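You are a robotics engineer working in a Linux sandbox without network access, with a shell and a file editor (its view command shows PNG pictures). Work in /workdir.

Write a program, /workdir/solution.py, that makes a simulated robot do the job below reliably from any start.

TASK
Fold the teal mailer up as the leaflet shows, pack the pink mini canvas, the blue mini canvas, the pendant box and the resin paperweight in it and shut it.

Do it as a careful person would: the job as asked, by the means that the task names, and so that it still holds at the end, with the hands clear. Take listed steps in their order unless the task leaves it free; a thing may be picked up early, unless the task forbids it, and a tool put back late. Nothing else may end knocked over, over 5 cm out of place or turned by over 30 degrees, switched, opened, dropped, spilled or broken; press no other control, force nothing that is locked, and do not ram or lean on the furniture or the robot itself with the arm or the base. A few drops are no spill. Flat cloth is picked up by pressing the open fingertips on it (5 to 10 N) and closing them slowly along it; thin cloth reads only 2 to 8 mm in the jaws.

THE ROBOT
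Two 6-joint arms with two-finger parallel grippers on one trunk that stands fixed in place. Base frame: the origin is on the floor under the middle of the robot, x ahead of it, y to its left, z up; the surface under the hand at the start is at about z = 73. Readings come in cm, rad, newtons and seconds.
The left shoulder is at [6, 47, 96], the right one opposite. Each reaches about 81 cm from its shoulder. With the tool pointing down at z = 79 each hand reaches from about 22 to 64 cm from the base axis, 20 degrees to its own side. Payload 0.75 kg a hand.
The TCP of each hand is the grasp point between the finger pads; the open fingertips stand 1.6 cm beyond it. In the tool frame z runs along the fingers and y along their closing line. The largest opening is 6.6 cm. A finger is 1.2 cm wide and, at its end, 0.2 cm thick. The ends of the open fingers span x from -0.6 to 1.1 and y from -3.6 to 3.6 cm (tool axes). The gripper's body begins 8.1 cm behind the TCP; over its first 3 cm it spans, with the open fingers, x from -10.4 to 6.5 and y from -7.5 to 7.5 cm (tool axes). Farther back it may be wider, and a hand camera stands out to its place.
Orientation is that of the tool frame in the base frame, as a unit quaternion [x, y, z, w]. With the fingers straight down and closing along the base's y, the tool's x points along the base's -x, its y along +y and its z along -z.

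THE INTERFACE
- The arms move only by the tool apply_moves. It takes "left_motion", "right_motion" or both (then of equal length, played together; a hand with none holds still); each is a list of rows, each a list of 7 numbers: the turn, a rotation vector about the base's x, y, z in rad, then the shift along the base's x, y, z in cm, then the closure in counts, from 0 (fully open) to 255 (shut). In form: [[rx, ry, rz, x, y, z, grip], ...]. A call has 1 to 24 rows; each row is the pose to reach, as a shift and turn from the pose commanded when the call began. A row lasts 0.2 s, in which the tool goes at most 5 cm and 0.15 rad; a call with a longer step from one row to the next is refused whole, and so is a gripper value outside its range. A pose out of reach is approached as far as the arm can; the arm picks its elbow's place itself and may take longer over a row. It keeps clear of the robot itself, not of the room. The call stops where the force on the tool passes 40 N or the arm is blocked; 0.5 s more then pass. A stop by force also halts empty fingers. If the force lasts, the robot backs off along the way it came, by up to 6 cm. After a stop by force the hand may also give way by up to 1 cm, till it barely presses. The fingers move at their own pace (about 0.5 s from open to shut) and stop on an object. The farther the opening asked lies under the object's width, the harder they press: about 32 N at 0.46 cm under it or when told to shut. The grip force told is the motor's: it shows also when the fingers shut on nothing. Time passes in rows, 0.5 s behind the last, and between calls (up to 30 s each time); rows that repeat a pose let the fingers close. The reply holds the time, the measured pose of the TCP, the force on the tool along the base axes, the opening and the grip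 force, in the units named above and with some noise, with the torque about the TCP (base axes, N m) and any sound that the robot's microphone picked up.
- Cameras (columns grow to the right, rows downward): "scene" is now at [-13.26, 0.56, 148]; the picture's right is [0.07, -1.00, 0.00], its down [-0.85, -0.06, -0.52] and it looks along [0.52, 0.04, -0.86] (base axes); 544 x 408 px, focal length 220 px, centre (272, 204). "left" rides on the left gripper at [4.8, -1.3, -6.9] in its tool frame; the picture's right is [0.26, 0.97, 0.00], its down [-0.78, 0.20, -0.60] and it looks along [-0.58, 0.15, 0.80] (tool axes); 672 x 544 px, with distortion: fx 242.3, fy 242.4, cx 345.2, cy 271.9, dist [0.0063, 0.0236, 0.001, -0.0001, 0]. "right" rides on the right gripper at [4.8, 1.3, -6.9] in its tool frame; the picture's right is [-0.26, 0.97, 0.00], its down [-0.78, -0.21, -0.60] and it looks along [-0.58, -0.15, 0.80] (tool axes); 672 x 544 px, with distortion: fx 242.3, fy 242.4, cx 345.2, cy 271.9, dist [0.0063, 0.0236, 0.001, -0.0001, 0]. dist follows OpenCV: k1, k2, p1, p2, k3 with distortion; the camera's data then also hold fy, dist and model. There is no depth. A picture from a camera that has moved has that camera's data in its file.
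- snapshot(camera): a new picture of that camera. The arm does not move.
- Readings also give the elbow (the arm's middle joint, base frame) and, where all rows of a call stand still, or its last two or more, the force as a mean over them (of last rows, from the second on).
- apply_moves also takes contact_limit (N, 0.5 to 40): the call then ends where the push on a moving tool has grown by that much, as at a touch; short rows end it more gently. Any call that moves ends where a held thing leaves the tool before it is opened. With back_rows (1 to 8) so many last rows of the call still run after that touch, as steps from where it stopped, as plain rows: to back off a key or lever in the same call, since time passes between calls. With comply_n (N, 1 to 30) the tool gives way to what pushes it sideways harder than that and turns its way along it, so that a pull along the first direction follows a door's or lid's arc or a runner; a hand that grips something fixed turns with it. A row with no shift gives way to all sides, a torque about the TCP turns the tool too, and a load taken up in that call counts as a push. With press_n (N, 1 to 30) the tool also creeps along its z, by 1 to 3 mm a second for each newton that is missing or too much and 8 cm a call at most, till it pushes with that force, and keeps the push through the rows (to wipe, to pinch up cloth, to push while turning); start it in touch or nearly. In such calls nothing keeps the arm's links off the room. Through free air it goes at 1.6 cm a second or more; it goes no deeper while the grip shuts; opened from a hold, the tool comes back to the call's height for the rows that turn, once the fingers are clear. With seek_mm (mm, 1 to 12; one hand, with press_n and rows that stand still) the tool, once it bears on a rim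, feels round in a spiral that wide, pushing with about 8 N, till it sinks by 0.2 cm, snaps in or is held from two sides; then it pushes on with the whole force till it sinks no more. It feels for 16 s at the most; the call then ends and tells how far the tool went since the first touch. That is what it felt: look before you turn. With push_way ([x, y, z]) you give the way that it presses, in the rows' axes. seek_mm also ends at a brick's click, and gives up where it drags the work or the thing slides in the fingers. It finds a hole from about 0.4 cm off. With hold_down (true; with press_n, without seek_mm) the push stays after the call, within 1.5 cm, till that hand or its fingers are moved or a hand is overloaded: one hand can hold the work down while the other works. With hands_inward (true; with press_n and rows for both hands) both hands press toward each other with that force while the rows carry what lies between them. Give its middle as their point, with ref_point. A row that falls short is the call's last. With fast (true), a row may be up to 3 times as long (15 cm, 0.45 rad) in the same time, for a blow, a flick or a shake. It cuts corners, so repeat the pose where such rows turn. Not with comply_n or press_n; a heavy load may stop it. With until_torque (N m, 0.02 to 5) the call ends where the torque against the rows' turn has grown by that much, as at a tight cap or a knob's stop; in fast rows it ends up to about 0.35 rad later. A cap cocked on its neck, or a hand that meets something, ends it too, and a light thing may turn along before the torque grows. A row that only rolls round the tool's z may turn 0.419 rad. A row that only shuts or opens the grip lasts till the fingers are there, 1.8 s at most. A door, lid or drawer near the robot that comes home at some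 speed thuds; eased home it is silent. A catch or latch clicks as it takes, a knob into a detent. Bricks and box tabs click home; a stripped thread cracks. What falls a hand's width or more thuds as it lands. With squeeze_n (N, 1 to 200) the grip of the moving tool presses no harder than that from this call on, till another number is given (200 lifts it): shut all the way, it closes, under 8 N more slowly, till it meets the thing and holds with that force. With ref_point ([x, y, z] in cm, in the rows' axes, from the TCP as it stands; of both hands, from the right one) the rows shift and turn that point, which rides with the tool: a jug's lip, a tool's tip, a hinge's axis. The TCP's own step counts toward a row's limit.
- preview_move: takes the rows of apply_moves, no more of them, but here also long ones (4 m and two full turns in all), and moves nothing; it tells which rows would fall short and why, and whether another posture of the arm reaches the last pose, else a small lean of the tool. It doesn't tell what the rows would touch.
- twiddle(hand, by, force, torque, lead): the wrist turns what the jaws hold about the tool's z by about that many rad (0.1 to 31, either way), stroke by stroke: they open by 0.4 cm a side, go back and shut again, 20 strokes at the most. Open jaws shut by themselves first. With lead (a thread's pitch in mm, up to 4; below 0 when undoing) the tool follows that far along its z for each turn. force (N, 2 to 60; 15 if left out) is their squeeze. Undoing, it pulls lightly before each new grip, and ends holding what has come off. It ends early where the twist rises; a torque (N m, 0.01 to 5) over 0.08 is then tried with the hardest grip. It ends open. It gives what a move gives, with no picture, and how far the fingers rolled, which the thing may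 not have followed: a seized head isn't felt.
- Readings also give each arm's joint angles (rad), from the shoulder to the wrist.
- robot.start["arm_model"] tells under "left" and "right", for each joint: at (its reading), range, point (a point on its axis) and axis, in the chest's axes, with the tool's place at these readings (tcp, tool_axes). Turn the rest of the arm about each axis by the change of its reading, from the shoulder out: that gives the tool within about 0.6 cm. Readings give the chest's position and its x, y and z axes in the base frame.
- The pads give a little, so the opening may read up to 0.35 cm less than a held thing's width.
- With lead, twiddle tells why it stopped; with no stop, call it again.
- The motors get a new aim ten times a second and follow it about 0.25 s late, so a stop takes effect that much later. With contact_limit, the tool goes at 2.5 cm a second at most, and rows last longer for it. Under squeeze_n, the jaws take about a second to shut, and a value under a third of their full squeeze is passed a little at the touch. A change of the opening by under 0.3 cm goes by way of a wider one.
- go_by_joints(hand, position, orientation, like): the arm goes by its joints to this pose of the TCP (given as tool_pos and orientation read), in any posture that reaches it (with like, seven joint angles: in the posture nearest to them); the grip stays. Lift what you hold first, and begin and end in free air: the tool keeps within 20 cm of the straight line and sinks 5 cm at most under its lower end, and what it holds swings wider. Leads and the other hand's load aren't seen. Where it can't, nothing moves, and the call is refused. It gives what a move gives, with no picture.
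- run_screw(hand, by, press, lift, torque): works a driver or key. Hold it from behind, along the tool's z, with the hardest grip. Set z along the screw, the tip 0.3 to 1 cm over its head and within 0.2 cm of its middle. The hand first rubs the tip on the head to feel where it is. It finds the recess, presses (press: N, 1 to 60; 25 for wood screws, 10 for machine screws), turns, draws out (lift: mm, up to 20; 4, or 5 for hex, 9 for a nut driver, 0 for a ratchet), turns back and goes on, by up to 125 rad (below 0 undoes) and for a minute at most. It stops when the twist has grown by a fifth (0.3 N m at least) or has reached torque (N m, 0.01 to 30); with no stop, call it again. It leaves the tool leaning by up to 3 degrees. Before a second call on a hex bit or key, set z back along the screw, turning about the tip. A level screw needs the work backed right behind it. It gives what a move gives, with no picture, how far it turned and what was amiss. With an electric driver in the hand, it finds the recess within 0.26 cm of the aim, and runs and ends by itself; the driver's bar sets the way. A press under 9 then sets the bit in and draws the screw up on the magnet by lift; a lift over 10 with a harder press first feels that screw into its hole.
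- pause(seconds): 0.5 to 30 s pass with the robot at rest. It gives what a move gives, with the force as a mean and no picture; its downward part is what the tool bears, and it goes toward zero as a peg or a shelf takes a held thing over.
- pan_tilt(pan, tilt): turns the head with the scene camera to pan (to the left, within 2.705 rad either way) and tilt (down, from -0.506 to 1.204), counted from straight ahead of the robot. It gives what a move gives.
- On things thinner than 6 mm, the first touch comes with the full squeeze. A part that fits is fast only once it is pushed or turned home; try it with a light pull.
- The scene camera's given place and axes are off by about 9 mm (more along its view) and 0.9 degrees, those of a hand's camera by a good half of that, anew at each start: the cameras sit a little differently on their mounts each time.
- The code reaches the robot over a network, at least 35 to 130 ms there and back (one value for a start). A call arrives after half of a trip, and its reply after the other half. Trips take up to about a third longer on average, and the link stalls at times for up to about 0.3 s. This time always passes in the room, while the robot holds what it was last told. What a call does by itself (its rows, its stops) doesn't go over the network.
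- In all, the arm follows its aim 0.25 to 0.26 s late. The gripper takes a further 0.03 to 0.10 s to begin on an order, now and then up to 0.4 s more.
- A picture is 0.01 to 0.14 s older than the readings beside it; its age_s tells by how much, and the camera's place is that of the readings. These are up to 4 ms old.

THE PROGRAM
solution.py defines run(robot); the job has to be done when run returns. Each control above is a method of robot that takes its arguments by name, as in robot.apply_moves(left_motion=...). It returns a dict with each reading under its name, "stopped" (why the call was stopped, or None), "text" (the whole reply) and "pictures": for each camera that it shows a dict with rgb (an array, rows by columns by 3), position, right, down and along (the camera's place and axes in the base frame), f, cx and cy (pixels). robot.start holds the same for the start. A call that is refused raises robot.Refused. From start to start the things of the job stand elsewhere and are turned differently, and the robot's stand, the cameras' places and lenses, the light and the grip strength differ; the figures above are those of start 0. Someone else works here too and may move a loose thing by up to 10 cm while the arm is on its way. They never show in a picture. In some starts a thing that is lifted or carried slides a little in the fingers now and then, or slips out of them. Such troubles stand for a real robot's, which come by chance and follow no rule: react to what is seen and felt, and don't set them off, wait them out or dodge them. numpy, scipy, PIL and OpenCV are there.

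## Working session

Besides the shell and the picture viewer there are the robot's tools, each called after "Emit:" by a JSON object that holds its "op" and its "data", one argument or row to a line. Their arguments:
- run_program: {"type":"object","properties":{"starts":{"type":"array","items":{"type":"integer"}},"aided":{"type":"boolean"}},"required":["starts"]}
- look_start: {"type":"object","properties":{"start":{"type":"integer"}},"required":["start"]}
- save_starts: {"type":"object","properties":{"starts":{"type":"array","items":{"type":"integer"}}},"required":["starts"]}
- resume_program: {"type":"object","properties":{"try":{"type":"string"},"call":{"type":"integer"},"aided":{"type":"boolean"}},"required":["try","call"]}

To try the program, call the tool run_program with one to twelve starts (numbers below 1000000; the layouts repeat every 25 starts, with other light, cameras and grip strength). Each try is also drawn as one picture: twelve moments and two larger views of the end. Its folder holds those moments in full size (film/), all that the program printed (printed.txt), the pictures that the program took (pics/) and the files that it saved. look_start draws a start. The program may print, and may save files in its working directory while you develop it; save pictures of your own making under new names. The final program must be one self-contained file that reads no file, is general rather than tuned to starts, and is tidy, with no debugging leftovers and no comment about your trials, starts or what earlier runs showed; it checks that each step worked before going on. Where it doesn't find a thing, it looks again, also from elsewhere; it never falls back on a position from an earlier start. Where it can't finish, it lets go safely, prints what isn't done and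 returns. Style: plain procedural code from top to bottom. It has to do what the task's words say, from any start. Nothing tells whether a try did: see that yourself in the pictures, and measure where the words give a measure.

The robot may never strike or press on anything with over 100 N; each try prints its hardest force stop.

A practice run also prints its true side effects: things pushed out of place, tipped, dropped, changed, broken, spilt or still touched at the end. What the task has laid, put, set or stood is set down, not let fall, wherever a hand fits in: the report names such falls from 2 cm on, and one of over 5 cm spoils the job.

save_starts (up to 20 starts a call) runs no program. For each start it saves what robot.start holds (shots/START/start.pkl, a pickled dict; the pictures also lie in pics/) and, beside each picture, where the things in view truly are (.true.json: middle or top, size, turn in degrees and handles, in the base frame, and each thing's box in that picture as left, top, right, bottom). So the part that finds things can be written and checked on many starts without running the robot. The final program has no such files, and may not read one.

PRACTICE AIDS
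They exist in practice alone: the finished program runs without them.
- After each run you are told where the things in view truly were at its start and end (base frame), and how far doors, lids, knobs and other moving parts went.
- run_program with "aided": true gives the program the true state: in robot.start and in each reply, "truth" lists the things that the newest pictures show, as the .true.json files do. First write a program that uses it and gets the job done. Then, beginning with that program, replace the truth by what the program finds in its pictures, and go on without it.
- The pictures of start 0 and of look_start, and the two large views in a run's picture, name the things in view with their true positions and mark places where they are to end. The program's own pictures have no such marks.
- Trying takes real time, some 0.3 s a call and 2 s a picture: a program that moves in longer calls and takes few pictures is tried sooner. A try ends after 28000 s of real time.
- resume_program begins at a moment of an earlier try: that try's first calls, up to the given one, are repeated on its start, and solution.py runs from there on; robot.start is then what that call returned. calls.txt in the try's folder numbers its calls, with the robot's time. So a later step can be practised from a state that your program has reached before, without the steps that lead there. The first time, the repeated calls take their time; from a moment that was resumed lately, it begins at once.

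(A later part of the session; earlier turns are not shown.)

Emit:
{"op": "run_program", "data": {
  "starts": [200,201,202,203,204,205,206,207,208,209,210,211],
  "aided": false
}}

```text
start 200: the program ran to its end; ended at 1298 s after 656 calls; force stops 2, the hardest at 40 N; side effects: none; picture: runs/092_start200/film.png
truly, at the start (base frame, cm): teal mailer middle [42.9, 16.5, 73.1], turned 51.0 degrees; pink mini canvas middle [50.5, -23.4, 74.9], turned 138.0 degrees; teal mailer inside top [42.6, 16.7, 73.3], turned 51.0 degrees; blue mini canvas middle [44.5, -17.9, 74.9], turned 131.0 degrees; pendant box middle [42.7, -31.1, 75.0], turned 128.0 degrees; resin paperweight middle [36.6, -25.6, 75.0], turned 134.0 degrees; teal mailer left outer wall middle [34.9, 6.6, 73.1], turned to -0.0 degrees (shut 90.0, open 0.0); teal mailer back wall middle [36.1, 22.0, 73.1], turned to -0.0 degrees (shut 90.0, open 0.0); teal mailer front wall middle [49.7, 10.9, 73.1], turned to 0.0 degrees (shut 90.0, open 0.0); teal mailer left back ear middle [28.5, 12.6, 73.1], turned to 0.0 degrees (shut 90.0, open 0.0); teal mailer left wall top middle [32.8, 4.1, 73.1], turned to 0.0 degrees (shut 90.0, open 0.0); teal mailer left front ear middle [42.0, 1.6, 73.1], turned to -0.0 degrees (shut 90.0, open 0.0); teal mailer left inner wall middle [30.8, 1.6, 73.1], turned to 0.0 degrees (shut 90.0, open 0.0); order board middle [43.5, -24.8, 73.5], turned 134.0 degrees; teal mailer lid middle [29.4, 27.5, 73.1], turned to -0.0 degrees (shut 90.0, open 0.0); teal mailer right outer wall middle [51.0, 26.4, 73.1], turned to -0.0 degrees (shut 90.0, open 0.0)
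truly, at the end (base frame, cm): teal mailer middle [42.9, 35.9, 73.1], turned -30.0 degrees; teal mailer left wall top middle [34.6, 40.5, 79.0], turned to 81.1 degrees (shut 90.0, open 0.0); teal mailer left outer wall middle [34.4, 40.7, 76.1], turned to 89.6 degrees (shut 90.0, open 0.0); teal mailer left inner wall middle [35.0, 40.4, 76.2], turned to 98.2 degrees (shut 90.0, open 0.0); teal mailer lid middle [42.9, 35.9, 78.7], turned to 91.0 degrees (shut 90.0, open 0.0); order board middle [43.5, -24.8, 73.5], turned 134.0 degrees; purple poured coaster middle [51.5, -60.5, 73.4], turned -86.0 degrees; teal mailer tuck flap middle [40.1, 30.9, 75.9], turned to 88.6 degrees (shut 90.0, open 0.0); teal mailer front wall middle [40.0, 30.7, 76.0], turned to 89.0 degrees (shut 90.0, open 0.0); teal mailer right wall top middle [51.2, 31.2, 79.0], turned to 84.2 degrees (shut 90.0, open 0.0)
truly, parts that move: teal mailer left outer wall turns from 90 (shut) to 0 (open) degrees: -0 at the start, -0.1 to 90.4 on the way, 89.6 at the end; teal mailer back wall turns from 90 (shut) to 0 (open) degrees: -0 at the start, -0.1 to 138.6 on the way, 91.3 at the end; teal mailer front wall turns from 90 (shut) to 0 (open) degrees: 0 at the start, 0 to 140.9 on the way, 89 at the end; teal mailer left back ear turns from 90 (shut) to 0 (open) degrees: 0 at the start, -4.1 to 127.4 on the way, 89.5 at the end; teal mailer left wall top turns from 90 (shut) to 0 (open) degrees: 0 at the start, -0.1 to 97.4 on the way, 81.1 at the end; teal mailer left front ear turns from 90 (shut) to 0 (open) degrees: -0 at the start, -9.7 to 137.3 on the way, 89.5 at the end; teal mailer left inner wall turns from 90 (shut) to 0 (open) degrees: 0 at the start, 0 to 110.9 on the way, 98.2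 at the end; teal mailer lid turns from 90 (shut) to 0 (open) degrees: -0 at the start, -12.3 to 91 on the way, 91 at the end
The mailer is folded, packed and shut.

start 201: the program ran to its end; ended at 1474 s after 795 calls; force stops 2, the hardest at 49 N; side effects: none; picture: runs/092_start201/film.png
truly, at the start (base frame, cm): teal mailer middle [39.3, 13.7, 73.1], turned -19.0 degrees; pink mini canvas middle [57.5, -25.8, 74.9], turned 79.0 degrees; teal mailer inside top [39.4, 14.1, 73.3], turned -19.0 degrees; blue mini canvas middle [59.1, -17.7, 74.9], turned 72.0 degrees; pendant box middle [46.9, -22.9, 75.0], turned 69.0 degrees; resin paperweight middle [48.5, -14.8, 75.0], turned 75.0 degrees; order board middle [52.7, -20.3, 73.5], turned 75.0 degrees; teal mailer left outer wall middle [27.3, 17.9, 73.1], turned to -0.0 degrees (shut 90.0, open 0.0); teal mailer left front ear middle [25.0, 9.5, 73.1], turned to -0.0 degrees (shut 90.0, open 0.0); teal mailer front wall middle [36.4, 5.4, 73.1], turned to 0.0 degrees (shut 90.0, open 0.0); teal mailer left wall top middle [24.2, 19.0, 73.1], turned to -0.0 degrees (shut 90.0, open 0.0); teal mailer left inner wall middle [21.2, 20.0, 73.1], turned to 0.0 degrees (shut 90.0, open 0.0); teal mailer left back ear middle [30.7, 25.9, 73.1], turned to 0.0 degrees (shut 90.0, open 0.0); teal mailer back wall middle [42.2, 22.0, 73.1], turned to -0.0 degrees (shut 90.0, open 0.0); teal mailer right front ear middle [47.9, 1.5, 73.1], turned to -0.0 degrees (shut 90.0, open 0.0); teal mailer right outer wall middle [51.3, 9.5, 73.1], turned to -0.0 degrees (shut 90.0, open 0.0)
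truly, at the end (base frame, cm): teal mailer middle [41.8, 33.0, 73.1], turned -25.0 degrees; teal mailer left wall top middle [33.2, 37.0, 79.0], turned to 80.3 degrees (shut 90.0, open 0.0); purple poured coaster middle [46.5, -55.5, 73.4], turned -86.0 degrees; teal mailer left outer wall middle [32.9, 37.1, 76.1], turned to 89.6 degrees (shut 90.0, open 0.0); teal mailer left inner wall middle [33.5, 36.8, 76.2], turned to 98.9 degrees (shut 90.0, open 0.0); teal mailer lid middle [41.9, 33.0, 78.7], turned to 91.0 degrees (shut 90.0, open 0.0); teal mailer tuck flap middle [39.5, 27.9, 75.9], turned to 88.5 degrees (shut 90.0, open 0.0)
truly, parts that move: teal mailer left outer wall turns from 90 (shut) to 0 (open) degrees: -0 at the start, -0.3 to 90.4 on the way, 89.6 at the end; teal mailer left front ear turns from 90 (shut) to 0 (open) degrees: -0 at the start, -9.7 to 136.6 on the way, 89.5 at the end; teal mailer front wall turns from 90 (shut) to 0 (open) degrees: 0 at the start, 0 to 140.9 on the way, 86.2 at the end; teal mailer left wall top turns from 90 (shut) to 0 (open) degrees: -0 at the start, -0.1 to 95.1 on the way, 80.3 at the end; teal mailer left inner wall turns from 90 (shut) to 0 (open) degrees: 0 at the start, -0.1 to 110.4 on the way, 98.9 at the end; teal mailer left back ear turns from 90 (shut) to 0 (open) degrees: 0 at the start, -1.3 to 126.3 on the way, 89.5 at the end; teal mailer back wall turns from 90 (shut) to 0 (open) degrees: -0 at the start, -0.1 to 135.3 on the way, 91.3 at the end; teal mailer right front ear turns from 90 (shut) to 0 (open) degrees: -0 at the start, -9.7 to 118.7 on the way, 89.5 at the end
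The mailer is folded, packed and shut.

start 202: the program ran to its end; ended at 1345 s after 667 calls; force stops 0; side effects: none; picture: runs/092_start202/film.png
truly, at the start (base frame, cm): teal mailer middle [39.8, 1.2, 73.1], turned 47.0 degrees; pink mini canvas middle [34.6, -27.5, 74.9], turned -44.0 degrees; teal mailer inside top [39.5, 1.5, 73.3], turned 47.0 degrees; blue mini canvas middle [40.5, -33.3, 74.9], turned -51.0 degrees; pendant box middle [42.8, -20.2, 75.0], turned -54.0 degrees; resin paperweight middle [48.7, -25.9, 75.0], turned -48.0 degrees; order board middle [41.8, -26.5, 73.5], turned -48.0 degrees; teal mailer left back ear middle [25.2, -1.6, 73.1], turned to 0.0 degrees (shut 90.0, open 0.0); teal mailer left front ear middle [37.8, -13.5, 73.1], turned to -0.0 degrees (shut 90.0, open 0.0); teal mailer back wall middle [33.4, 7.3, 73.1], turned to -0.0 degrees (shut 90.0, open 0.0); teal mailer left outer wall middle [31.0, -8.0, 73.1], turned to -0.0 degrees (shut 90.0, open 0.0); teal mailer left lid wing middle [19.6, 5.4, 73.1], turned to 0.0 degrees (shut 90.0, open 0.0); teal mailer left wall top middle [28.8, -10.4, 73.1], turned to 0.0 degrees (shut 90.0, open 0.0); teal mailer left inner wall middle [26.6, -12.7, 73.1], turned to 0.0 degrees (shut 90.0, open 0.0); teal mailer lid middle [27.1, 13.2, 73.1], turned to -0.0 degrees (shut 90.0, open 0.0); teal mailer front wall middle [46.2, -4.8, 73.1], turned to 0.0 degrees (shut 90.0, open 0.0)
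truly, at the end (base frame, cm): teal mailer middle [44.7, 35.3, 73.1], turned -34.0 degrees; teal mailer left wall top middle [36.8, 40.5, 79.0], turned to 80.8 degrees (shut 90.0, open 0.0); teal mailer left outer wall middle [36.5, 40.7, 76.1], turned to 89.6 degrees (shut 90.0, open 0.0); teal mailer left lid wing middle [37.4, 40.1, 76.6], turned to 89.0 degrees (shut 90.0, open 0.0); teal mailer left inner wall middle [37.1, 40.3, 76.2], turned to 98.4 degrees (shut 90.0, open 0.0); purple poured coaster middle [46.5, -55.5, 73.4], turned -86.0 degrees; teal mailer left front ear middle [34.9, 37.6, 76.1], turned to 89.5 degrees (shut 90.0, open 0.0); order board middle [41.8, -26.5, 73.5], turned -48.0 degrees; teal mailer lid middle [44.7, 35.3, 78.7], turned to 91.0 degrees (shut 90.0, open 0.0); teal mailer back wall middle [47.9, 40.1, 76.1], turned to 91.3 degrees (shut 90.0, open 0.0); teal mailer tuck flap middle [41.6, 30.6, 75.9], turned to 88.5 degrees (shut 90.0, open 0.0); teal mailer front wall middle [41.3, 30.2, 76.0], turned to 86.1 degrees (shut 90.0, open 0.0)
truly, parts that move: teal mailer left back ear turns from 90 (shut) to 0 (open) degrees: 0 at the start, -5.3 to 140.5 on the way, 89.5 at the end; teal mailer left front ear turns from 90 (shut) to 0 (open) degrees: -0 at the start, -11.3 to 128.5 on the way, 89.5 at the end; teal mailer back wall turns from 90 (shut) to 0 (open) degrees: -0 at the start, -0.9 to 143.6 on the way, 91.3 at the end; teal mailer left outer wall turns from 90 (shut) to 0 (open) degrees: -0 at the start, -0 to 90.4 on the way, 89.6 at the end; teal mailer left lid wing turns from 90 (shut) to 0 (open) degrees: 0 at the start, -1.6 to 144.1 on the way, 89 at the end; teal mailer left wall top turns from 90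 (shut) to 0 (open) degrees: 0 at the start, 0 to 96.9 on the way, 80.8 at the end; teal mailer left inner wall turns from 90 (shut) to 0 (open) degrees: 0 at the start, -0.1 to 111.1 on the way, 98.4 at the end; teal mailer lid turns from 90 (shut) to 0 (open) degrees: -0 at the start, -9.2 to 91 on the way, 91 at the end
The mailer is folded, packed and shut.

start 203: the program ran to its end; ended at 1474 s after 731 calls; force stops 3, the hardest at 40 N; side effects: none; picture: runs/092_start203/film.png
truly, at the start (base frame, cm): teal mailer middle [48.0, 30.5, 73.1], turned -29.0 degrees; pink mini canvas middle [45.8, -11.9, 74.9], turned -33.0 degrees; teal mailer inside top [48.2, 30.9, 73.3], turned -29.0 degrees; blue mini canvas middle [52.6, -16.4, 74.9], turned -40.0 degrees; pendant box middle [52.4, -3.1, 75.0], turned -43.0 degrees; resin paperweight middle [59.2, -7.7, 75.0], turned -37.0 degrees; teal mailer front wall middle [43.8, 22.8, 73.1], turned to 0.0 degrees (shut 90.0, open 0.0); teal mailer left front ear middle [33.2, 28.8, 73.1], turned to -0.0 degrees (shut 90.0, open 0.0); order board middle [52.6, -9.5, 73.5], turned -37.0 degrees; teal mailer left outer wall middle [36.8, 36.7, 73.1], turned to -0.0 degrees (shut 90.0, open 0.0); teal mailer right front ear middle [54.4, 17.1, 73.1], turned to -0.0 degrees (shut 90.0, open 0.0); teal mailer left wall top middle [34.0, 38.2, 73.1], turned to -0.0 degrees (shut 90.0, open 0.0); teal mailer left inner wall middle [31.2, 39.8, 73.1], turned to 0.0 degrees (shut 90.0, open 0.0); teal mailer right outer wall middle [59.2, 24.4, 73.1], turned to -0.0 degrees (shut 90.0, open 0.0); teal mailer back wall middle [52.2, 38.3, 73.1], turned to -0.0 degrees (shut 90.0, open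 0.0); teal mailer left back ear middle [41.6, 44.0, 73.1], turned to 0.0 degrees (shut 90.0, open 0.0)
truly, at the end (base frame, cm): teal mailer middle [36.4, 19.1, 73.1], turned -37.0 degrees; pink mini canvas middle [33.7, 23.6, 74.1], turned 146.0 degrees; teal mailer inside top [36.6, 19.4, 73.3], turned -37.0 degrees; blue mini canvas middle [40.9, 18.4, 74.1], turned 142.0 degrees; pendant box middle [34.5, 23.4, 75.8], turned 58.0 degrees; resin paperweight middle [41.1, 19.2, 75.8], turned 110.0 degrees; teal mailer left lid wing middle [30.5, 26.2, 84.1], turned to 83.9 degrees (shut 90.0, open 0.0); purple poured coaster middle [56.5, -50.5, 73.4], turned -86.0 degrees
truly, parts that move: teal mailer front wall turns from 90 (shut) to 0 (open) degrees: 0 at the start, 0 to 141.7 on the way, 85.3 at the end; teal mailer left front ear turns from 90 (shut) to 0 (open) degrees: -0 at the start, -11.3 to 119.4 on the way, 89.5 at the end; teal mailer left outer wall turns from 90 (shut) to 0 (open) degrees: -0 at the start, -3.6 to 90.4 on the way, 89.5 at the end; teal mailer right front ear turns from 90 (shut) to 0 (open) degrees: -0 at the start, -11.3 to 137.1 on the way, 89.5 at the end; teal mailer left wall top turns from 90 (shut) to 0 (open) degrees: -0 at the start, -0.1 to 98.2 on the way, 93.8 at the end; teal mailer left inner wall turns from 90 (shut) to 0 (open) degrees: 0 at the start, 0 to 109.2 on the way, 85.5 at the end; teal mailer right outer wall turns from 90 (shut) to 0 (open) degrees: -0 at the start, -0.4 to 90.5 on the way, 89.5 at the end; teal mailer back wall turns from 90 (shut) to 0 (open) degrees: -0 at the start, -1 to 142.7 on the way, 91.3 at the end
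Not done: shut the lid

start 204: the program ran to its end; ended at 1289 s after 639 calls; force stops 3, the hardest at 40 N; side effects: none; picture: runs/092_start204/film.png
truly, at the start (base frame, cm): teal mailer middle [34.7, 27.6, 73.1], turned -129.0 degrees; pink mini canvas middle [35.6, -10.5, 74.9], turned -161.0 degrees; teal mailer inside top [35.0, 27.3, 73.3], turned -129.0 degrees; blue mini canvas middle [27.8, -13.1, 74.9], turned -168.0 degrees; pendant box middle [38.5, -21.1, 75.0], turned -171.0 degrees; resin paperweight middle [30.7, -23.8, 75.0], turned -165.0 degrees; teal mailer right back ear middle [33.8, 12.7, 73.1], turned to 0.0 degrees (shut 90.0, open 0.0); teal mailer right outer wall middle [26.7, 17.7, 73.1], turned to -0.0 degrees (shut 90.0, open 0.0); teal mailer right wall top middle [24.7, 15.2, 73.1], turned to 0.0 degrees (shut 90.0, open 0.0); teal mailer right inner wall middle [22.7, 12.7, 73.1], turned to 0.0 degrees (shut 90.0, open 0.0); teal mailer right lid wing middle [41.6, 8.1, 73.1], turned to 0.0 degrees (shut 90.0, open 0.0); teal mailer back wall middle [41.6, 22.0, 73.1], turned to -0.0 degrees (shut 90.0, open 0.0); teal mailer right front ear middle [20.4, 23.6, 73.1], turned to -0.0 degrees (shut 90.0, open 0.0); teal mailer lid middle [48.3, 16.6, 73.1], turned to -0.0 degrees (shut 90.0, open 0.0); order board middle [33.3, -17.4, 73.5], turned -165.0 degrees; teal mailer front wall middle [27.9, 33.1, 73.1], turned to 0.0 degrees (shut 90.0, open 0.0)
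truly, at the end (base frame, cm): teal mailer middle [42.0, 33.4, 73.1], turned -29.0 degrees; purple poured coaster middle [41.5, -45.5, 73.4], turned -86.0 degrees; teal mailer left wall top middle [33.7, 38.1, 79.0], turned to 80.4 degrees (shut 90.0, open 0.0); teal mailer left outer wall middle [33.4, 38.3, 76.1], turned to 89.6 degrees (shut 90.0, open 0.0); teal mailer left inner wall middle [34.1, 37.9, 76.2], turned to 98.8 degrees (shut 90.0, open 0.0); teal mailer left front ear middle [32.1, 35.1, 76.0], turned to 89.5 degrees (shut 90.0, open 0.0); teal mailer lid middle [42.0, 33.4, 78.7], turned to 91.0 degrees (shut 90.0, open 0.0); order board middle [33.3, -17.4, 73.5], turned -165.0 degrees; yellow poured coaster middle [57.5, -46.5, 73.4], turned -97.0 degrees
truly, parts that move: teal mailer right back ear turns from 90 (shut) to 0 (open) degrees: 0 at the start, -17 to 134.8 on the way, 89.5 at the end; teal mailer right outer wall turns from 90 (shut) to 0 (open) degrees: -0 at the start, -0.1 to 90.5 on the way, 89.5 at the end; teal mailer right wall top turns from 90 (shut) to 0 (open) degrees: 0 at the start, -0.1 to 95.8 on the way, 82.9 at the end; teal mailer right inner wall turns from 90 (shut) to 0 (open) degrees: 0 at the start, 0 to 110.7 on the way, 96.3 at the end; teal mailer right lid wing turns from 90 (shut) to 0 (open) degrees: 0 at the start, 0 to 144.5 on the way, 89 at the end; teal mailer back wall turns from 90 (shut) to 0 (open) degrees: -0 at the start, -0.4 to 138.8 on the way, 91.3 at the end; teal mailer right front ear turns from 90 (shut) to 0 (open) degrees: -0 at the start, -14.5 to 132.1 on the way, 89.5 at the end; teal mailer lid turns from 90 (shut) to 0 (open) degrees: -0 at the start, -15.7 to 91 on the way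, 91 at the end
The mailer is folded, packed and shut.

start 205: the program ran to its end; ended at 1285 s after 646 calls; force stops 2, the hardest at 40 N; side effects: none; picture: runs/092_start205/film.png
truly, at the start (base frame, cm): teal mailer middle [42.1, 25.4, 73.1], turned -74.0 degrees; pink mini canvas middle [56.4, -18.2, 74.9], turned 97.0 degrees; teal mailer inside top [42.5, 25.5, 73.3], turned -74.0 degrees; blue mini canvas middle [55.4, -10.0, 74.9], turned 90.0 degrees; pendant box middle [45.4, -18.8, 75.0], turned 87.0 degrees; resin paperweight middle [44.5, -10.6, 75.0], turned 93.0 degrees; order board middle [50.2, -14.5, 73.5], turned 93.0 degrees; teal mailer front wall middle [33.7, 23.0, 73.1], turned to 0.0 degrees (shut 90.0, open 0.0); teal mailer right front ear middle [37.0, 11.4, 73.1], turned to -0.0 degrees (shut 90.0, open 0.0); teal mailer right outer wall middle [45.5, 13.1, 73.1], turned to -0.0 degrees (shut 90.0, open 0.0); teal mailer right wall top middle [46.4, 10.0, 73.1], turned to 0.0 degrees (shut 90.0, open 0.0); teal mailer right inner wall middle [47.3, 6.9, 73.1], turned to 0.0 degrees (shut 90.0, open 0.0); teal mailer back wall middle [50.6, 27.7, 73.1], turned to -0.0 degrees (shut 90.0, open 0.0); teal mailer right back ear middle [53.7, 16.0, 73.1], turned to 0.0 degrees (shut 90.0, open 0.0); teal mailer left front ear middle [30.5, 34.7, 73.1], turned to -0.0 degrees (shut 90.0, open 0.0); teal mailer left outer wall middle [38.7, 37.6, 73.1], turned to -0.0 degrees (shut 90.0, open 0.0)
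truly, at the end (base frame, cm): teal mailer middle [40.9, 29.5, 73.1], turned -22.0 degrees; teal mailer left wall top middle [32.1, 33.1, 78.9], turned to 91.3 degrees (shut 90.0, open 0.0); teal mailer left lid wing middle [32.8, 32.8, 76.6], turned to 88.9 degrees (shut 90.0, open 0.0); teal mailer left outer wall middle [31.8, 33.2, 76.1], turned to 89.5 degrees (shut 90.0, open 0.0); teal mailer left inner wall middle [32.5, 32.9, 76.1], turned to 88.0 degrees (shut 90.0, open 0.0); teal mailer back wall middle [43.1, 34.9, 76.1], turned to 91.3 degrees (shut 90.0, open 0.0); purple poured coaster middle [56.5, -45.5, 73.4], turned -86.0 degrees; teal mailer lid middle [40.9, 29.5, 78.7], turned to 91.0 degrees (shut 90.0, open 0.0); teal mailer left front ear middle [30.9, 30.0, 76.0], turned to 89.5 degrees (shut 90.0, open 0.0)
truly, parts that move: teal mailer front wall turns from 90 (shut) to 0 (open) degrees: 0 at the start, 0 to 142.8 on the way, 89 at the end; teal mailer right front ear turns from 90 (shut) to 0 (open) degrees: -0 at the start, -13.7 to 127.3 on the way, 89.5 at the end; teal mailer right outer wall turns from 90 (shut) to 0 (open) degrees: -0 at the start, -0 to 90.5 on the way, 89.6 at the end; teal mailer right wall top turns from 90 (shut) to 0 (open) degrees: 0 at the start, 0 to 83.6 on the way, 82.3 at the end; teal mailer right inner wall turns from 90 (shut) to 0 (open) degrees: 0 at the start, -0.1 to 113.9 on the way, 96.9 at the end; teal mailer back wall turns from 90 (shut) to 0 (open) degrees: -0 at the start, -0.3 to 138.2 on the way, 91.3 at the end; teal mailer right back ear turns from 90 (shut) to 0 (open) degrees: 0 at the start, -15 to 139.4 on the way, 89.5 at the end; teal mailer left front ear turns from 90 (shut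) to 0 (open) degrees: -0 at the start, -13.7 to 135.7 on the way, 89.5 at the end
The mailer is folded, packed and shut.

start 206: the program ran to its end; ended at 1263 s after 658 calls; force stops 1, the hardest at 40 N; side effects: none; picture: runs/092_start206/film.png
truly, at the start (base frame, cm): teal mailer middle [44.6, 20.6, 73.1], turned -18.0 degrees; pink mini canvas middle [48.0, -24.8, 74.9], turned 126.0 degrees; teal mailer inside top [44.7, 21.0, 73.3], turned -18.0 degrees; blue mini canvas middle [43.3, -18.1, 74.9], turned 119.0 degrees; pendant box middle [38.7, -30.6, 75.0], turned 116.0 degrees; resin paperweight middle [33.9, -23.9, 75.0], turned 122.0 degrees; order board middle [40.8, -24.6, 73.5], turned 122.0 degrees; teal mailer left front ear middle [30.3, 16.2, 73.1], turned to -0.0 degrees (shut 90.0, open 0.0); teal mailer front wall middle [41.8, 12.3, 73.1], turned to 0.0 degrees (shut 90.0, open 0.0); teal mailer left outer wall middle [32.5, 24.7, 73.1], turned to -0.0 degrees (shut 90.0, open 0.0); teal mailer left wall top middle [29.4, 25.7, 73.1], turned to 0.0 degrees (shut 90.0, open 0.0); teal mailer left inner wall middle [26.4, 26.7, 73.1], turned to 0.0 degrees (shut 90.0, open 0.0); teal mailer right front ear middle [53.3, 8.6, 73.1], turned to -0.0 degrees (shut 90.0, open 0.0); teal mailer left back ear middle [35.8, 32.7, 73.1], turned to 0.0 degrees (shut 90.0, open 0.0); teal mailer back wall middle [47.3, 29.0, 73.1], turned to -0.0 degrees (shut 90.0, open 0.0); teal mailer right outer wall middle [56.6, 16.6, 73.1], turned to -0.0 degrees (shut 90.0, open 0.0)
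truly, at the end (base frame, cm): teal mailer middle [43.8, 34.2, 73.1], turned -31.0 degrees; teal mailer left wall top middle [35.6, 39.0, 79.0], turned to 80.5 degrees (shut 90.0, open 0.0); teal mailer left outer wall middle [35.3, 39.2, 76.1], turned to 89.6 degrees (shut 90.0, open 0.0); purple poured coaster middle [46.5, -55.5, 73.4], turned -86.0 degrees; teal mailer left inner wall middle [35.9, 38.8, 76.2], turned to 98.7 degrees (shut 90.0, open 0.0); order board middle [40.8, -24.6, 73.5], turned 122.0 degrees; teal mailer left front ear middle [33.9, 36.1, 76.0], turned to 89.5 degrees (shut 90.0, open 0.0); teal mailer back wall middle [46.8, 39.2, 76.1], turned to 91.3 degrees (shut 90.0, open 0.0); teal mailer lid middle [43.8, 34.2, 78.7], turned to 91.0 degrees (shut 90.0, open 0.0); teal mailer tuck flap middle [40.9, 29.3, 75.9], turned to 88.5 degrees (shut 90.0, open 0.0); teal mailer front wall middle [40.8, 29.0, 76.0], turned to 87.4 degrees (shut 90.0, open 0.0)
truly, parts that move: teal mailer left front ear turns from 90 (shut) to 0 (open) degrees: -0 at the start, -16 to 135.3 on the way, 89.5 at the end; teal mailer front wall turns from 90 (shut) to 0 (open) degrees: 0 at the start, 0 to 143.6 on the way, 87.4 at the end; teal mailer left outer wall turns from 90 (shut) to 0 (open) degrees: -0 at the start, -0 to 90.4 on the way, 89.6 at the end; teal mailer left wall top turns from 90 (shut) to 0 (open) degrees: 0 at the start, 0 to 98.4 on the way, 80.5 at the end; teal mailer left inner wall turns from 90 (shut) to 0 (open) degrees: 0 at the start, 0 to 109.5 on the way, 98.7 at the end; teal mailer right front ear turns from 90 (shut) to 0 (open) degrees: -0 at the start, -16 to 134.3 on the way, 89.5 at the end; teal mailer left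 back ear turns from 90 (shut) to 0 (open) degrees: 0 at the start, -3 to 134 on the way, 89.5 at the end; teal mailer back wall turns from 90 (shut) to 0 (open) degrees: -0 at the start, -0.2 to 141.9 on the way, 91.3 at the end
The mailer is folded, packed and shut.

start 207: the program ran to its end; ended at 1308 s after 660 calls; force stops 5, the hardest at 45 N; side effects: none; picture: runs/092_start207/film.png
truly, at the start (base frame, cm): teal mailer middle [32.0, 33.8, 73.1], turned -112.0 degrees; pink mini canvas middle [43.3, 4.4, 74.9], turned -90.0 degrees; teal mailer inside top [32.3, 33.7, 73.3], turned -112.0 degrees; blue mini canvas middle [43.3, -3.8, 74.9], turned -97.0 degrees; pendant box middle [54.3, 3.6, 75.0], turned -100.0 degrees; resin paperweight middle [54.2, -4.6, 75.0], turned -94.0 degrees; teal mailer left outer wall middle [36.7, 45.7, 73.1], turned to -0.0 degrees (shut 90.0, open 0.0); teal mailer left back ear middle [44.5, 41.8, 73.1], turned to 0.0 degrees (shut 90.0, open 0.0); teal mailer left wall top middle [38.0, 48.7, 73.1], turned to 0.0 degrees (shut 90.0, open 0.0); teal mailer left inner wall middle [39.2, 51.6, 73.1], turned to 0.0 degrees (shut 90.0, open 0.0); teal mailer back wall middle [40.1, 30.5, 73.1], turned to -0.0 degrees (shut 90.0, open 0.0); teal mailer left front ear middle [28.5, 48.3, 73.1], turned to -0.0 degrees (shut 90.0, open 0.0); teal mailer left lid wing middle [52.3, 37.3, 73.1], turned to 0.0 degrees (shut 90.0, open 0.0); teal mailer front wall middle [23.8, 37.1, 73.1], turned to 0.0 degrees (shut 90.0, open 0.0); teal mailer lid middle [48.1, 27.3, 73.1], turned to -0.0 degrees (shut 90.0, open 0.0); teal mailer right back ear middle [35.5, 19.4, 73.1], turned to 0.0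 degrees (shut 90.0, open 0.0)
truly, at the end (base frame, cm): teal mailer middle [43.2, 33.8, 73.1], turned -31.0 degrees; teal mailer left wall top middle [35.0, 38.6, 79.0], turned to 80.3 degrees (shut 90.0, open 0.0); purple poured coaster middle [46.5, -40.5, 73.4], turned -86.0 degrees; teal mailer left outer wall middle [34.7, 38.8, 76.1], turned to 89.6 degrees (shut 90.0, open 0.0); teal mailer left inner wall middle [35.3, 38.4, 76.2], turned to 98.8 degrees (shut 90.0, open 0.0); teal mailer left front ear middle [33.3, 35.6, 76.1], turned to 89.5 degrees (shut 90.0, open 0.0); teal mailer lid middle [43.2, 33.8, 78.7], turned to 91.0 degrees (shut 90.0, open 0.0); teal mailer tuck flap middle [40.4, 28.9, 75.9], turned to 88.5 degrees (shut 90.0, open 0.0)
truly, parts that move: teal mailer left outer wall turns from 90 (shut) to 0 (open) degrees: -0 at the start, -0.2 to 90.4 on the way, 89.6 at the end; teal mailer left back ear turns from 90 (shut) to 0 (open) degrees: 0 at the start, -2.6 to 133.1 on the way, 89.5 at the end; teal mailer left wall top turns from 90 (shut) to 0 (open) degrees: 0 at the start, 0 to 98.2 on the way, 80.3 at the end; teal mailer left inner wall turns from 90 (shut) to 0 (open) degrees: 0 at the start, 0 to 109.9 on the way, 98.8 at the end; teal mailer back wall turns from 90 (shut) to 0 (open) degrees: -0 at the start, -0.2 to 139.5 on the way, 91.3 at the end; teal mailer left front ear turns from 90 (shut) to 0 (open) degrees: -0 at the start, -17.4 to 140.4 on the way, 89.5 at the end; teal mailer left lid wing turns from 90 (shut) to 0 (open) degrees: 0 at the start, -2 to 144.6 on the way, 89 at the end; teal mailer front wall turns from 90 (shut) to 0 (open) degrees: 0 at the start, 0 to 144 on the way, 86.9 at the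 end
The mailer is folded, packed and shut.

start 208: the program ran to its end; ended at 1416 s after 700 calls; force stops 0; side effects: none; picture: runs/092_start208/film.png
truly, at the start (base frame, cm): teal mailer middle [54.8, 25.1, 73.1], turned 64.0 degrees; pink mini canvas middle [56.1, -27.2, 74.9], turned 101.0 degrees; teal mailer inside top [54.5, 25.3, 73.3], turned 64.0 degrees; blue mini canvas middle [54.6, -19.1, 74.9], turned 94.0 degrees; pendant box middle [45.2, -28.5, 75.0], turned 91.0 degrees; resin paperweight middle [43.7, -20.4, 75.0], turned 97.0 degrees; order board middle [49.7, -23.9, 73.5], turned 97.0 degrees; teal mailer left lid wing middle [34.3, 23.2, 73.1], turned to 0.0 degrees (shut 90.0, open 0.0); teal mailer left back ear middle [41.7, 18.1, 73.1], turned to 0.0 degrees (shut 90.0, open 0.0); teal mailer left inner wall middle [46.3, 7.9, 73.1], turned to 0.0 degrees (shut 90.0, open 0.0); teal mailer left wall top middle [47.7, 10.8, 73.1], turned to 0.0 degrees (shut 90.0, open 0.0); purple poured coaster middle [56.5, -55.5, 73.4], turned -86.0 degrees; teal mailer left outer wall middle [49.2, 13.7, 73.1], turned to -0.0 degrees (shut 90.0, open 0.0); teal mailer lid middle [39.2, 32.9, 73.1], turned to -0.0 degrees (shut 90.0, open 0.0); teal mailer back wall middle [46.9, 29.0, 73.1], turned to -0.0 degrees (shut 90.0, open 0.0); teal mailer tuck flap middle [31.8, 36.6, 73.1], turned to -0.0 degrees (shut 90.0, open 0.0)
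truly, at the end (base frame, cm): teal mailer middle [44.8, 32.6, 73.1], turned -33.0 degrees; teal mailer left wall top middle [36.8, 37.8, 79.0], turned to 80.2 degrees (shut 90.0, open 0.0); teal mailer left outer wall middle [36.5, 37.9, 76.1], turned to 89.6 degrees (shut 90.0, open 0.0); teal mailer left inner wall middle [37.1, 37.6, 76.2], turned to 99.0 degrees (shut 90.0, open 0.0); teal mailer left front ear middle [34.9, 34.9, 76.0], turned to 89.5 degrees (shut 90.0, open 0.0); teal mailer back wall middle [48.0, 37.5, 76.1], turned to 91.3 degrees (shut 90.0, open 0.0); teal mailer lid middle [44.8, 32.6, 78.7], turned to 91.0 degrees (shut 90.0, open 0.0); order board middle [49.7, -23.9, 73.5], turned 97.0 degrees; purple poured coaster middle [56.5, -55.5, 73.4], turned -86.0 degrees
truly, parts that move: teal mailer left lid wing turns from 90 (shut) to 0 (open) degrees: 0 at the start, -1.4 to 144.6 on the way, 89 at the end; teal mailer left back ear turns from 90 (shut) to 0 (open) degrees: 0 at the start, -1.5 to 136.8 on the way, 89.5 at the end; teal mailer left inner wall turns from 90 (shut) to 0 (open) degrees: 0 at the start, 0 to 110 on the way, 99 at the end; teal mailer left wall top turns from 90 (shut) to 0 (open) degrees: 0 at the start, 0 to 95 on the way, 80.2 at the end; teal mailer left outer wall turns from 90 (shut) to 0 (open) degrees: -0 at the start, -0.9 to 90.4 on the way, 89.6 at the end; teal mailer lid turns from 90 (shut) to 0 (open) degrees: -0 at the start, -14.3 to 91 on the way, 91 at the end; teal mailer back wall turns from 90 (shut) to 0 (open) degrees: -0 at the start, -0.6 to 140.8 on the way, 91.3 at the end; teal mailer tuck flap turns from 90 (shut) to 0 (open) degrees: -0 at the start, -6.3 to 127.2 on the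 way, 88.5 at the end
The mailer is folded, packed and shut.

start 209: the program ran to its end; ended at 1358 s after 663 calls; force stops 3, the hardest at 40 N; side effects: none; picture: runs/092_start209/film.png
truly, at the start (base frame, cm): teal mailer middle [46.4, 37.0, 73.1], turned 45.0 degrees; pink mini canvas middle [38.6, -11.9, 74.9], turned -43.0 degrees; teal mailer inside top [46.1, 37.2, 73.3], turned 45.0 degrees; blue mini canvas middle [44.6, -17.5, 74.9], turned -50.0 degrees; pendant box middle [46.5, -4.3, 75.0], turned -53.0 degrees; resin paperweight middle [52.5, -10.0, 75.0], turned -47.0 degrees; teal mailer left inner wall middle [32.9, 23.4, 73.1], turned to 0.0 degrees (shut 90.0, open 0.0); teal mailer left wall top middle [35.2, 25.6, 73.1], turned to 0.0 degrees (shut 90.0, open 0.0); teal mailer left outer wall middle [37.4, 27.9, 73.1], turned to -0.0 degrees (shut 90.0, open 0.0); teal mailer left front ear middle [44.0, 22.3, 73.1], turned to -0.0 degrees (shut 90.0, open 0.0); order board middle [45.7, -10.7, 73.5], turned -47.0 degrees; teal mailer left back ear middle [31.7, 34.5, 73.1], turned to 0.0 degrees (shut 90.0, open 0.0); teal mailer front wall middle [52.6, 30.8, 73.1], turned to 0.0 degrees (shut 90.0, open 0.0); teal mailer back wall middle [40.2, 43.2, 73.1], turned to -0.0 degrees (shut 90.0, open 0.0); teal mailer left lid wing middle [26.3, 41.7, 73.1], turned to 0.0 degrees (shut 90.0, open 0.0); teal mailer lid middle [34.0, 49.3, 73.1], turned to -0.0 degrees (shut 90.0, open 0.0)
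truly, at the end (base frame, cm): teal mailer middle [37.5, 21.4, 73.1], turned -34.0 degrees; purple poured coaster middle [46.5, -40.5, 73.4], turned -86.0 degrees; teal mailer left wall top middle [29.6, 26.8, 78.9], turned to 93.9 degrees (shut 90.0, open 0.0)
truly, parts that move: teal mailer left inner wall turns from 90 (shut) to 0 (open) degrees: 0 at the start, 0 to 107.1 on the way, 85.4 at the end; teal mailer left wall top turns from 90 (shut) to 0 (open) degrees: 0 at the start, 0 to 98.5 on the way, 93.9 at the end; teal mailer left outer wall turns from 90 (shut) to 0 (open) degrees: -0 at the start, -0 to 90.4 on the way, 89.5 at the end; teal mailer left front ear turns from 90 (shut) to 0 (open) degrees: -0 at the start, -11.6 to 133.4 on the way, 89.5 at the end; teal mailer left back ear turns from 90 (shut) to 0 (open) degrees: 0 at the start, -4.2 to 139.1 on the way, 89.5 at the end; teal mailer front wall turns from 90 (shut) to 0 (open) degrees: 0 at the start, 0 to 141.8 on the way, 88.3 at the end; teal mailer back wall turns from 90 (shut) to 0 (open) degrees: -0 at the start, -0.3 to 143.2 on the way, 91.3 at the end; teal mailer left lid wing turns from 90 (shut) to 0 (open) degrees: 0 at the start, -1.6 to 139.3 on the way, 88.9 at the end
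The mailer is folded, packed and shut.

start 210: the program ran to its end; ended at 1235 s after 622 calls; force stops 1, the hardest at 40 N; side effects: none; picture: runs/092_start210/film.png
truly, at the start (base frame, cm): teal mailer middle [32.7, 32.3, 73.1], turned -107.0 degrees; pink mini canvas middle [39.3, -6.4, 74.9], turned -64.0 degrees; teal mailer inside top [33.1, 32.2, 73.3], turned -107.0 degrees; blue mini canvas middle [42.8, -13.8, 74.9], turned -71.0 degrees; pendant box middle [49.5, -2.3, 75.0], turned -74.0 degrees; resin paperweight middle [53.0, -9.7, 75.0], turned -68.0 degrees; teal mailer back wall middle [41.2, 29.8, 73.1], turned to -0.0 degrees (shut 90.0, open 0.0); teal mailer lid middle [49.4, 27.3, 73.1], turned to -0.0 degrees (shut 90.0, open 0.0); teal mailer right lid wing middle [46.4, 16.9, 73.1], turned to 0.0 degrees (shut 90.0, open 0.0); teal mailer right back ear middle [37.6, 18.2, 73.1], turned to 0.0 degrees (shut 90.0, open 0.0); teal mailer tuck flap middle [57.4, 24.9, 73.1], turned to -0.0 degrees (shut 90.0, open 0.0); teal mailer left lid wing middle [52.6, 37.6, 73.1], turned to 0.0 degrees (shut 90.0, open 0.0); teal mailer left back ear middle [44.5, 41.4, 73.1], turned to 0.0 degrees (shut 90.0, open 0.0); purple poured coaster middle [41.5, -40.5, 73.4], turned -86.0 degrees; teal mailer right outer wall middle [29.1, 20.1, 73.1], turned to -0.0 degrees (shut 90.0, open 0.0); teal mailer left outer wall middle [36.4, 44.5, 73.1], turned to -0.0 degrees (shut 90.0, open 0.0)
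truly, at the end (base frame, cm): teal mailer middle [44.5, 33.8, 73.1], turned -35.0 degrees; purple poured coaster middle [41.5, -40.5, 73.4], turned -86.0 degrees; teal mailer left wall top middle [36.7, 39.2, 79.0], turned to 80.4 degrees (shut 90.0, open 0.0); teal mailer left outer wall middle [36.4, 39.4, 76.1], turned to 89.6 degrees (shut 90.0, open 0.0); teal mailer left lid wing middle [37.4, 38.8, 76.6], turned to 89.0 degrees (shut 90.0, open 0.0); teal mailer left inner wall middle [37.0, 39.0, 76.2], turned to 98.8 degrees (shut 90.0, open 0.0); teal mailer left front ear middle [34.7, 36.3, 76.1], turned to 89.5 degrees (shut 90.0, open 0.0); teal mailer lid middle [44.6, 33.8, 78.7], turned to 91.0 degrees (shut 90.0, open 0.0); teal mailer back wall middle [47.9, 38.6, 76.1], turned to 91.3 degrees (shut 90.0, open 0.0); yellow poured coaster middle [57.5, -41.5, 73.4], turned -97.0 degrees; teal mailer tuck flap middle [41.3, 29.2, 75.9], turned to 88.5 degrees (shut 90.0, open 0.0)
truly, parts that move: teal mailer back wall turns from 90 (shut) to 0 (open) degrees: -0 at the start, -0.8 to 142.6 on the way, 91.3 at the end; teal mailer lid turns from 90 (shut) to 0 (open) degrees: -0 at the start, -10.5 to 91 on the way, 91 at the end; teal mailer right lid wing turns from 90 (shut) to 0 (open) degrees: 0 at the start, -2.3 to 140.7 on the way, 88.9 at the end; teal mailer right back ear turns from 90 (shut) to 0 (open) degrees: 0 at the start, -17.2 to 135.1 on the way, 89.5 at the end; teal mailer tuck flap turns from 90 (shut) to 0 (open) degrees: -0 at the start, -6.7 to 129.7 on the way, 88.5 at the end; teal mailer left lid wing turns from 90 (shut) to 0 (open) degrees: 0 at the start, -0.4 to 144.5 on the way, 89 at the end; teal mailer left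 back ear turns from 90 (shut) to 0 (open) degrees: 0 at the start, -1.1 to 138.9 on the way, 89.5 at the end; teal mailer right outer wall turns from 90 (shut) to 0 (open) degrees: -0 at the start, -0.1 to 90.5 on the way, 89.5 at the end
The mailer is folded, packed and shut.

start 211: the program ran to its end; ended at 1233 s after 610 calls; force stops 0; side effects: none; picture: runs/092_start211/film.png
truly, at the start (base frame, cm): teal mailer middle [41.8, 14.4, 73.1], turned -1.0 degrees; pink mini canvas middle [46.4, -20.9, 74.9], turned 169.0 degrees; teal mailer inside top [41.8, 14.8, 73.3], turned -1.0 degrees; blue mini canvas middle [38.3, -19.3, 74.9], turned 162.0 degrees; pendant box middle [43.5, -31.5, 75.0], turned 159.0 degrees; resin paperweight middle [35.5, -29.9, 75.0], turned 165.0 degrees; order board middle [41.0, -25.7, 73.5], turned 165.0 degrees; teal mailer left front ear middle [29.6, 5.8, 73.1], turned to -0.0 degrees (shut 90.0, open 0.0); teal mailer front wall middle [41.7, 5.6, 73.1], turned to 0.0 degrees (shut 90.0, open 0.0); teal mailer left outer wall middle [29.1, 14.5, 73.1], turned to -0.0 degrees (shut 90.0, open 0.0); teal mailer left wall top middle [25.9, 14.6, 73.1], turned to 0.0 degrees (shut 90.0, open 0.0); teal mailer left inner wall middle [22.7, 14.6, 73.1], turned to 0.0 degrees (shut 90.0, open 0.0); teal mailer right front ear middle [53.9, 5.6, 73.1], turned to -0.0 degrees (shut 90.0, open 0.0); teal mailer left back ear middle [29.8, 23.2, 73.1], turned to 0.0 degrees (shut 90.0, open 0.0); teal mailer back wall middle [41.9, 23.2, 73.1], turned to -0.0 degrees (shut 90.0, open 0.0); teal mailer right outer wall middle [54.6, 14.2, 73.1], turned to -0.0 degrees (shut 90.0, open 0.0)
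truly, at the end (base frame, cm): teal mailer middle [43.0, 34.8, 73.1], turned -27.0 degrees; teal mailer left wall top middle [34.5, 39.1, 78.9], turned to 94.7 degrees (shut 90.0, open 0.0); teal mailer left outer wall middle [34.2, 39.3, 76.1], turned to 89.6 degrees (shut 90.0, open 0.0); teal mailer left lid wing middle [35.2, 38.8, 76.6], turned to 88.1 degrees (shut 90.0, open 0.0); teal mailer left inner wall middle [34.8, 39.0, 76.0], turned to 85.4 degrees (shut 90.0, open 0.0); purple poured coaster middle [46.5, -55.5, 73.4], turned -86.0 degrees; order board middle [41.0, -25.7, 73.5], turned 165.0 degrees; teal mailer left front ear middle [33.0, 36.2, 76.0], turned to 89.5 degrees (shut 90.0, open 0.0); teal mailer back wall middle [45.7, 40.0, 76.1], turned to 91.3 degrees (shut 90.0, open 0.0); teal mailer lid middle [43.0, 34.8, 78.7], turned to 91.0 degrees (shut 90.0, open 0.0); teal mailer tuck flap middle [40.4, 29.8, 75.9], turned to 88.6 degrees (shut 90.0, open 0.0); teal mailer front wall middle [40.3, 29.5, 76.0], turned to 89.1 degrees (shut 90.0, open 0.0)
truly, parts that move: teal mailer left front ear turns from 90 (shut) to 0 (open) degrees: -0 at the start, -12.1 to 134.3 on the way, 89.5 at the end; teal mailer front wall turns from 90 (shut) to 0 (open) degrees: 0 at the start, 0 to 142 on the way, 89.1 at the end; teal mailer left outer wall turns from 90 (shut) to 0 (open) degrees: -0 at the start, -0 to 90.4 on the way, 89.6 at the end; teal mailer left wall top turns from 90 (shut) to 0 (open) degrees: 0 at the start, -0.1 to 98.1 on the way, 94.7 at the end; teal mailer left inner wall turns from 90 (shut) to 0 (open) degrees: 0 at the start, -0.1 to 110.2 on the way, 85.4 at the end; teal mailer right front ear turns from 90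 (shut) to 0 (open) degrees: -0 at the start, -12.1 to 131.9 on the way, 89.5 at the end; teal mailer left back ear turns from 90 (shut) to 0 (open) degrees: 0 at the start, -3.1 to 133.5 on the way, 89.5 at the end; teal mailer back wall turns from 90 (shut) to 0 (open) degrees: -0 at the start, -0.1 to 140.1 on the way, 91.3 at the end
The mailer is folded, packed and shut.
```

```bash
cd /workdir; ls runs/092_start209 runs/092_start209/film; cat runs/092_start209/printed.txt; echo; cat runs/092_start203/printed.txt; wc -l solution.py; cmp solution.py dev/final_B.py
```

```text
runs/092_start209:
calls.txt
film
film.png
pics
printed.txt
solution.py

runs/092_start209/film:
00_0s.png
01_60s.png
02_134s.png
03_296s.png
04_486s.png
05_633s.png
06_773s.png
07_960s.png
08_1087s.png
09_1185s.png
10_1248s.png
11_1358s.png
The mailer is folded, packed and shut.

Not done: shut the lid
1901 solution.py
```

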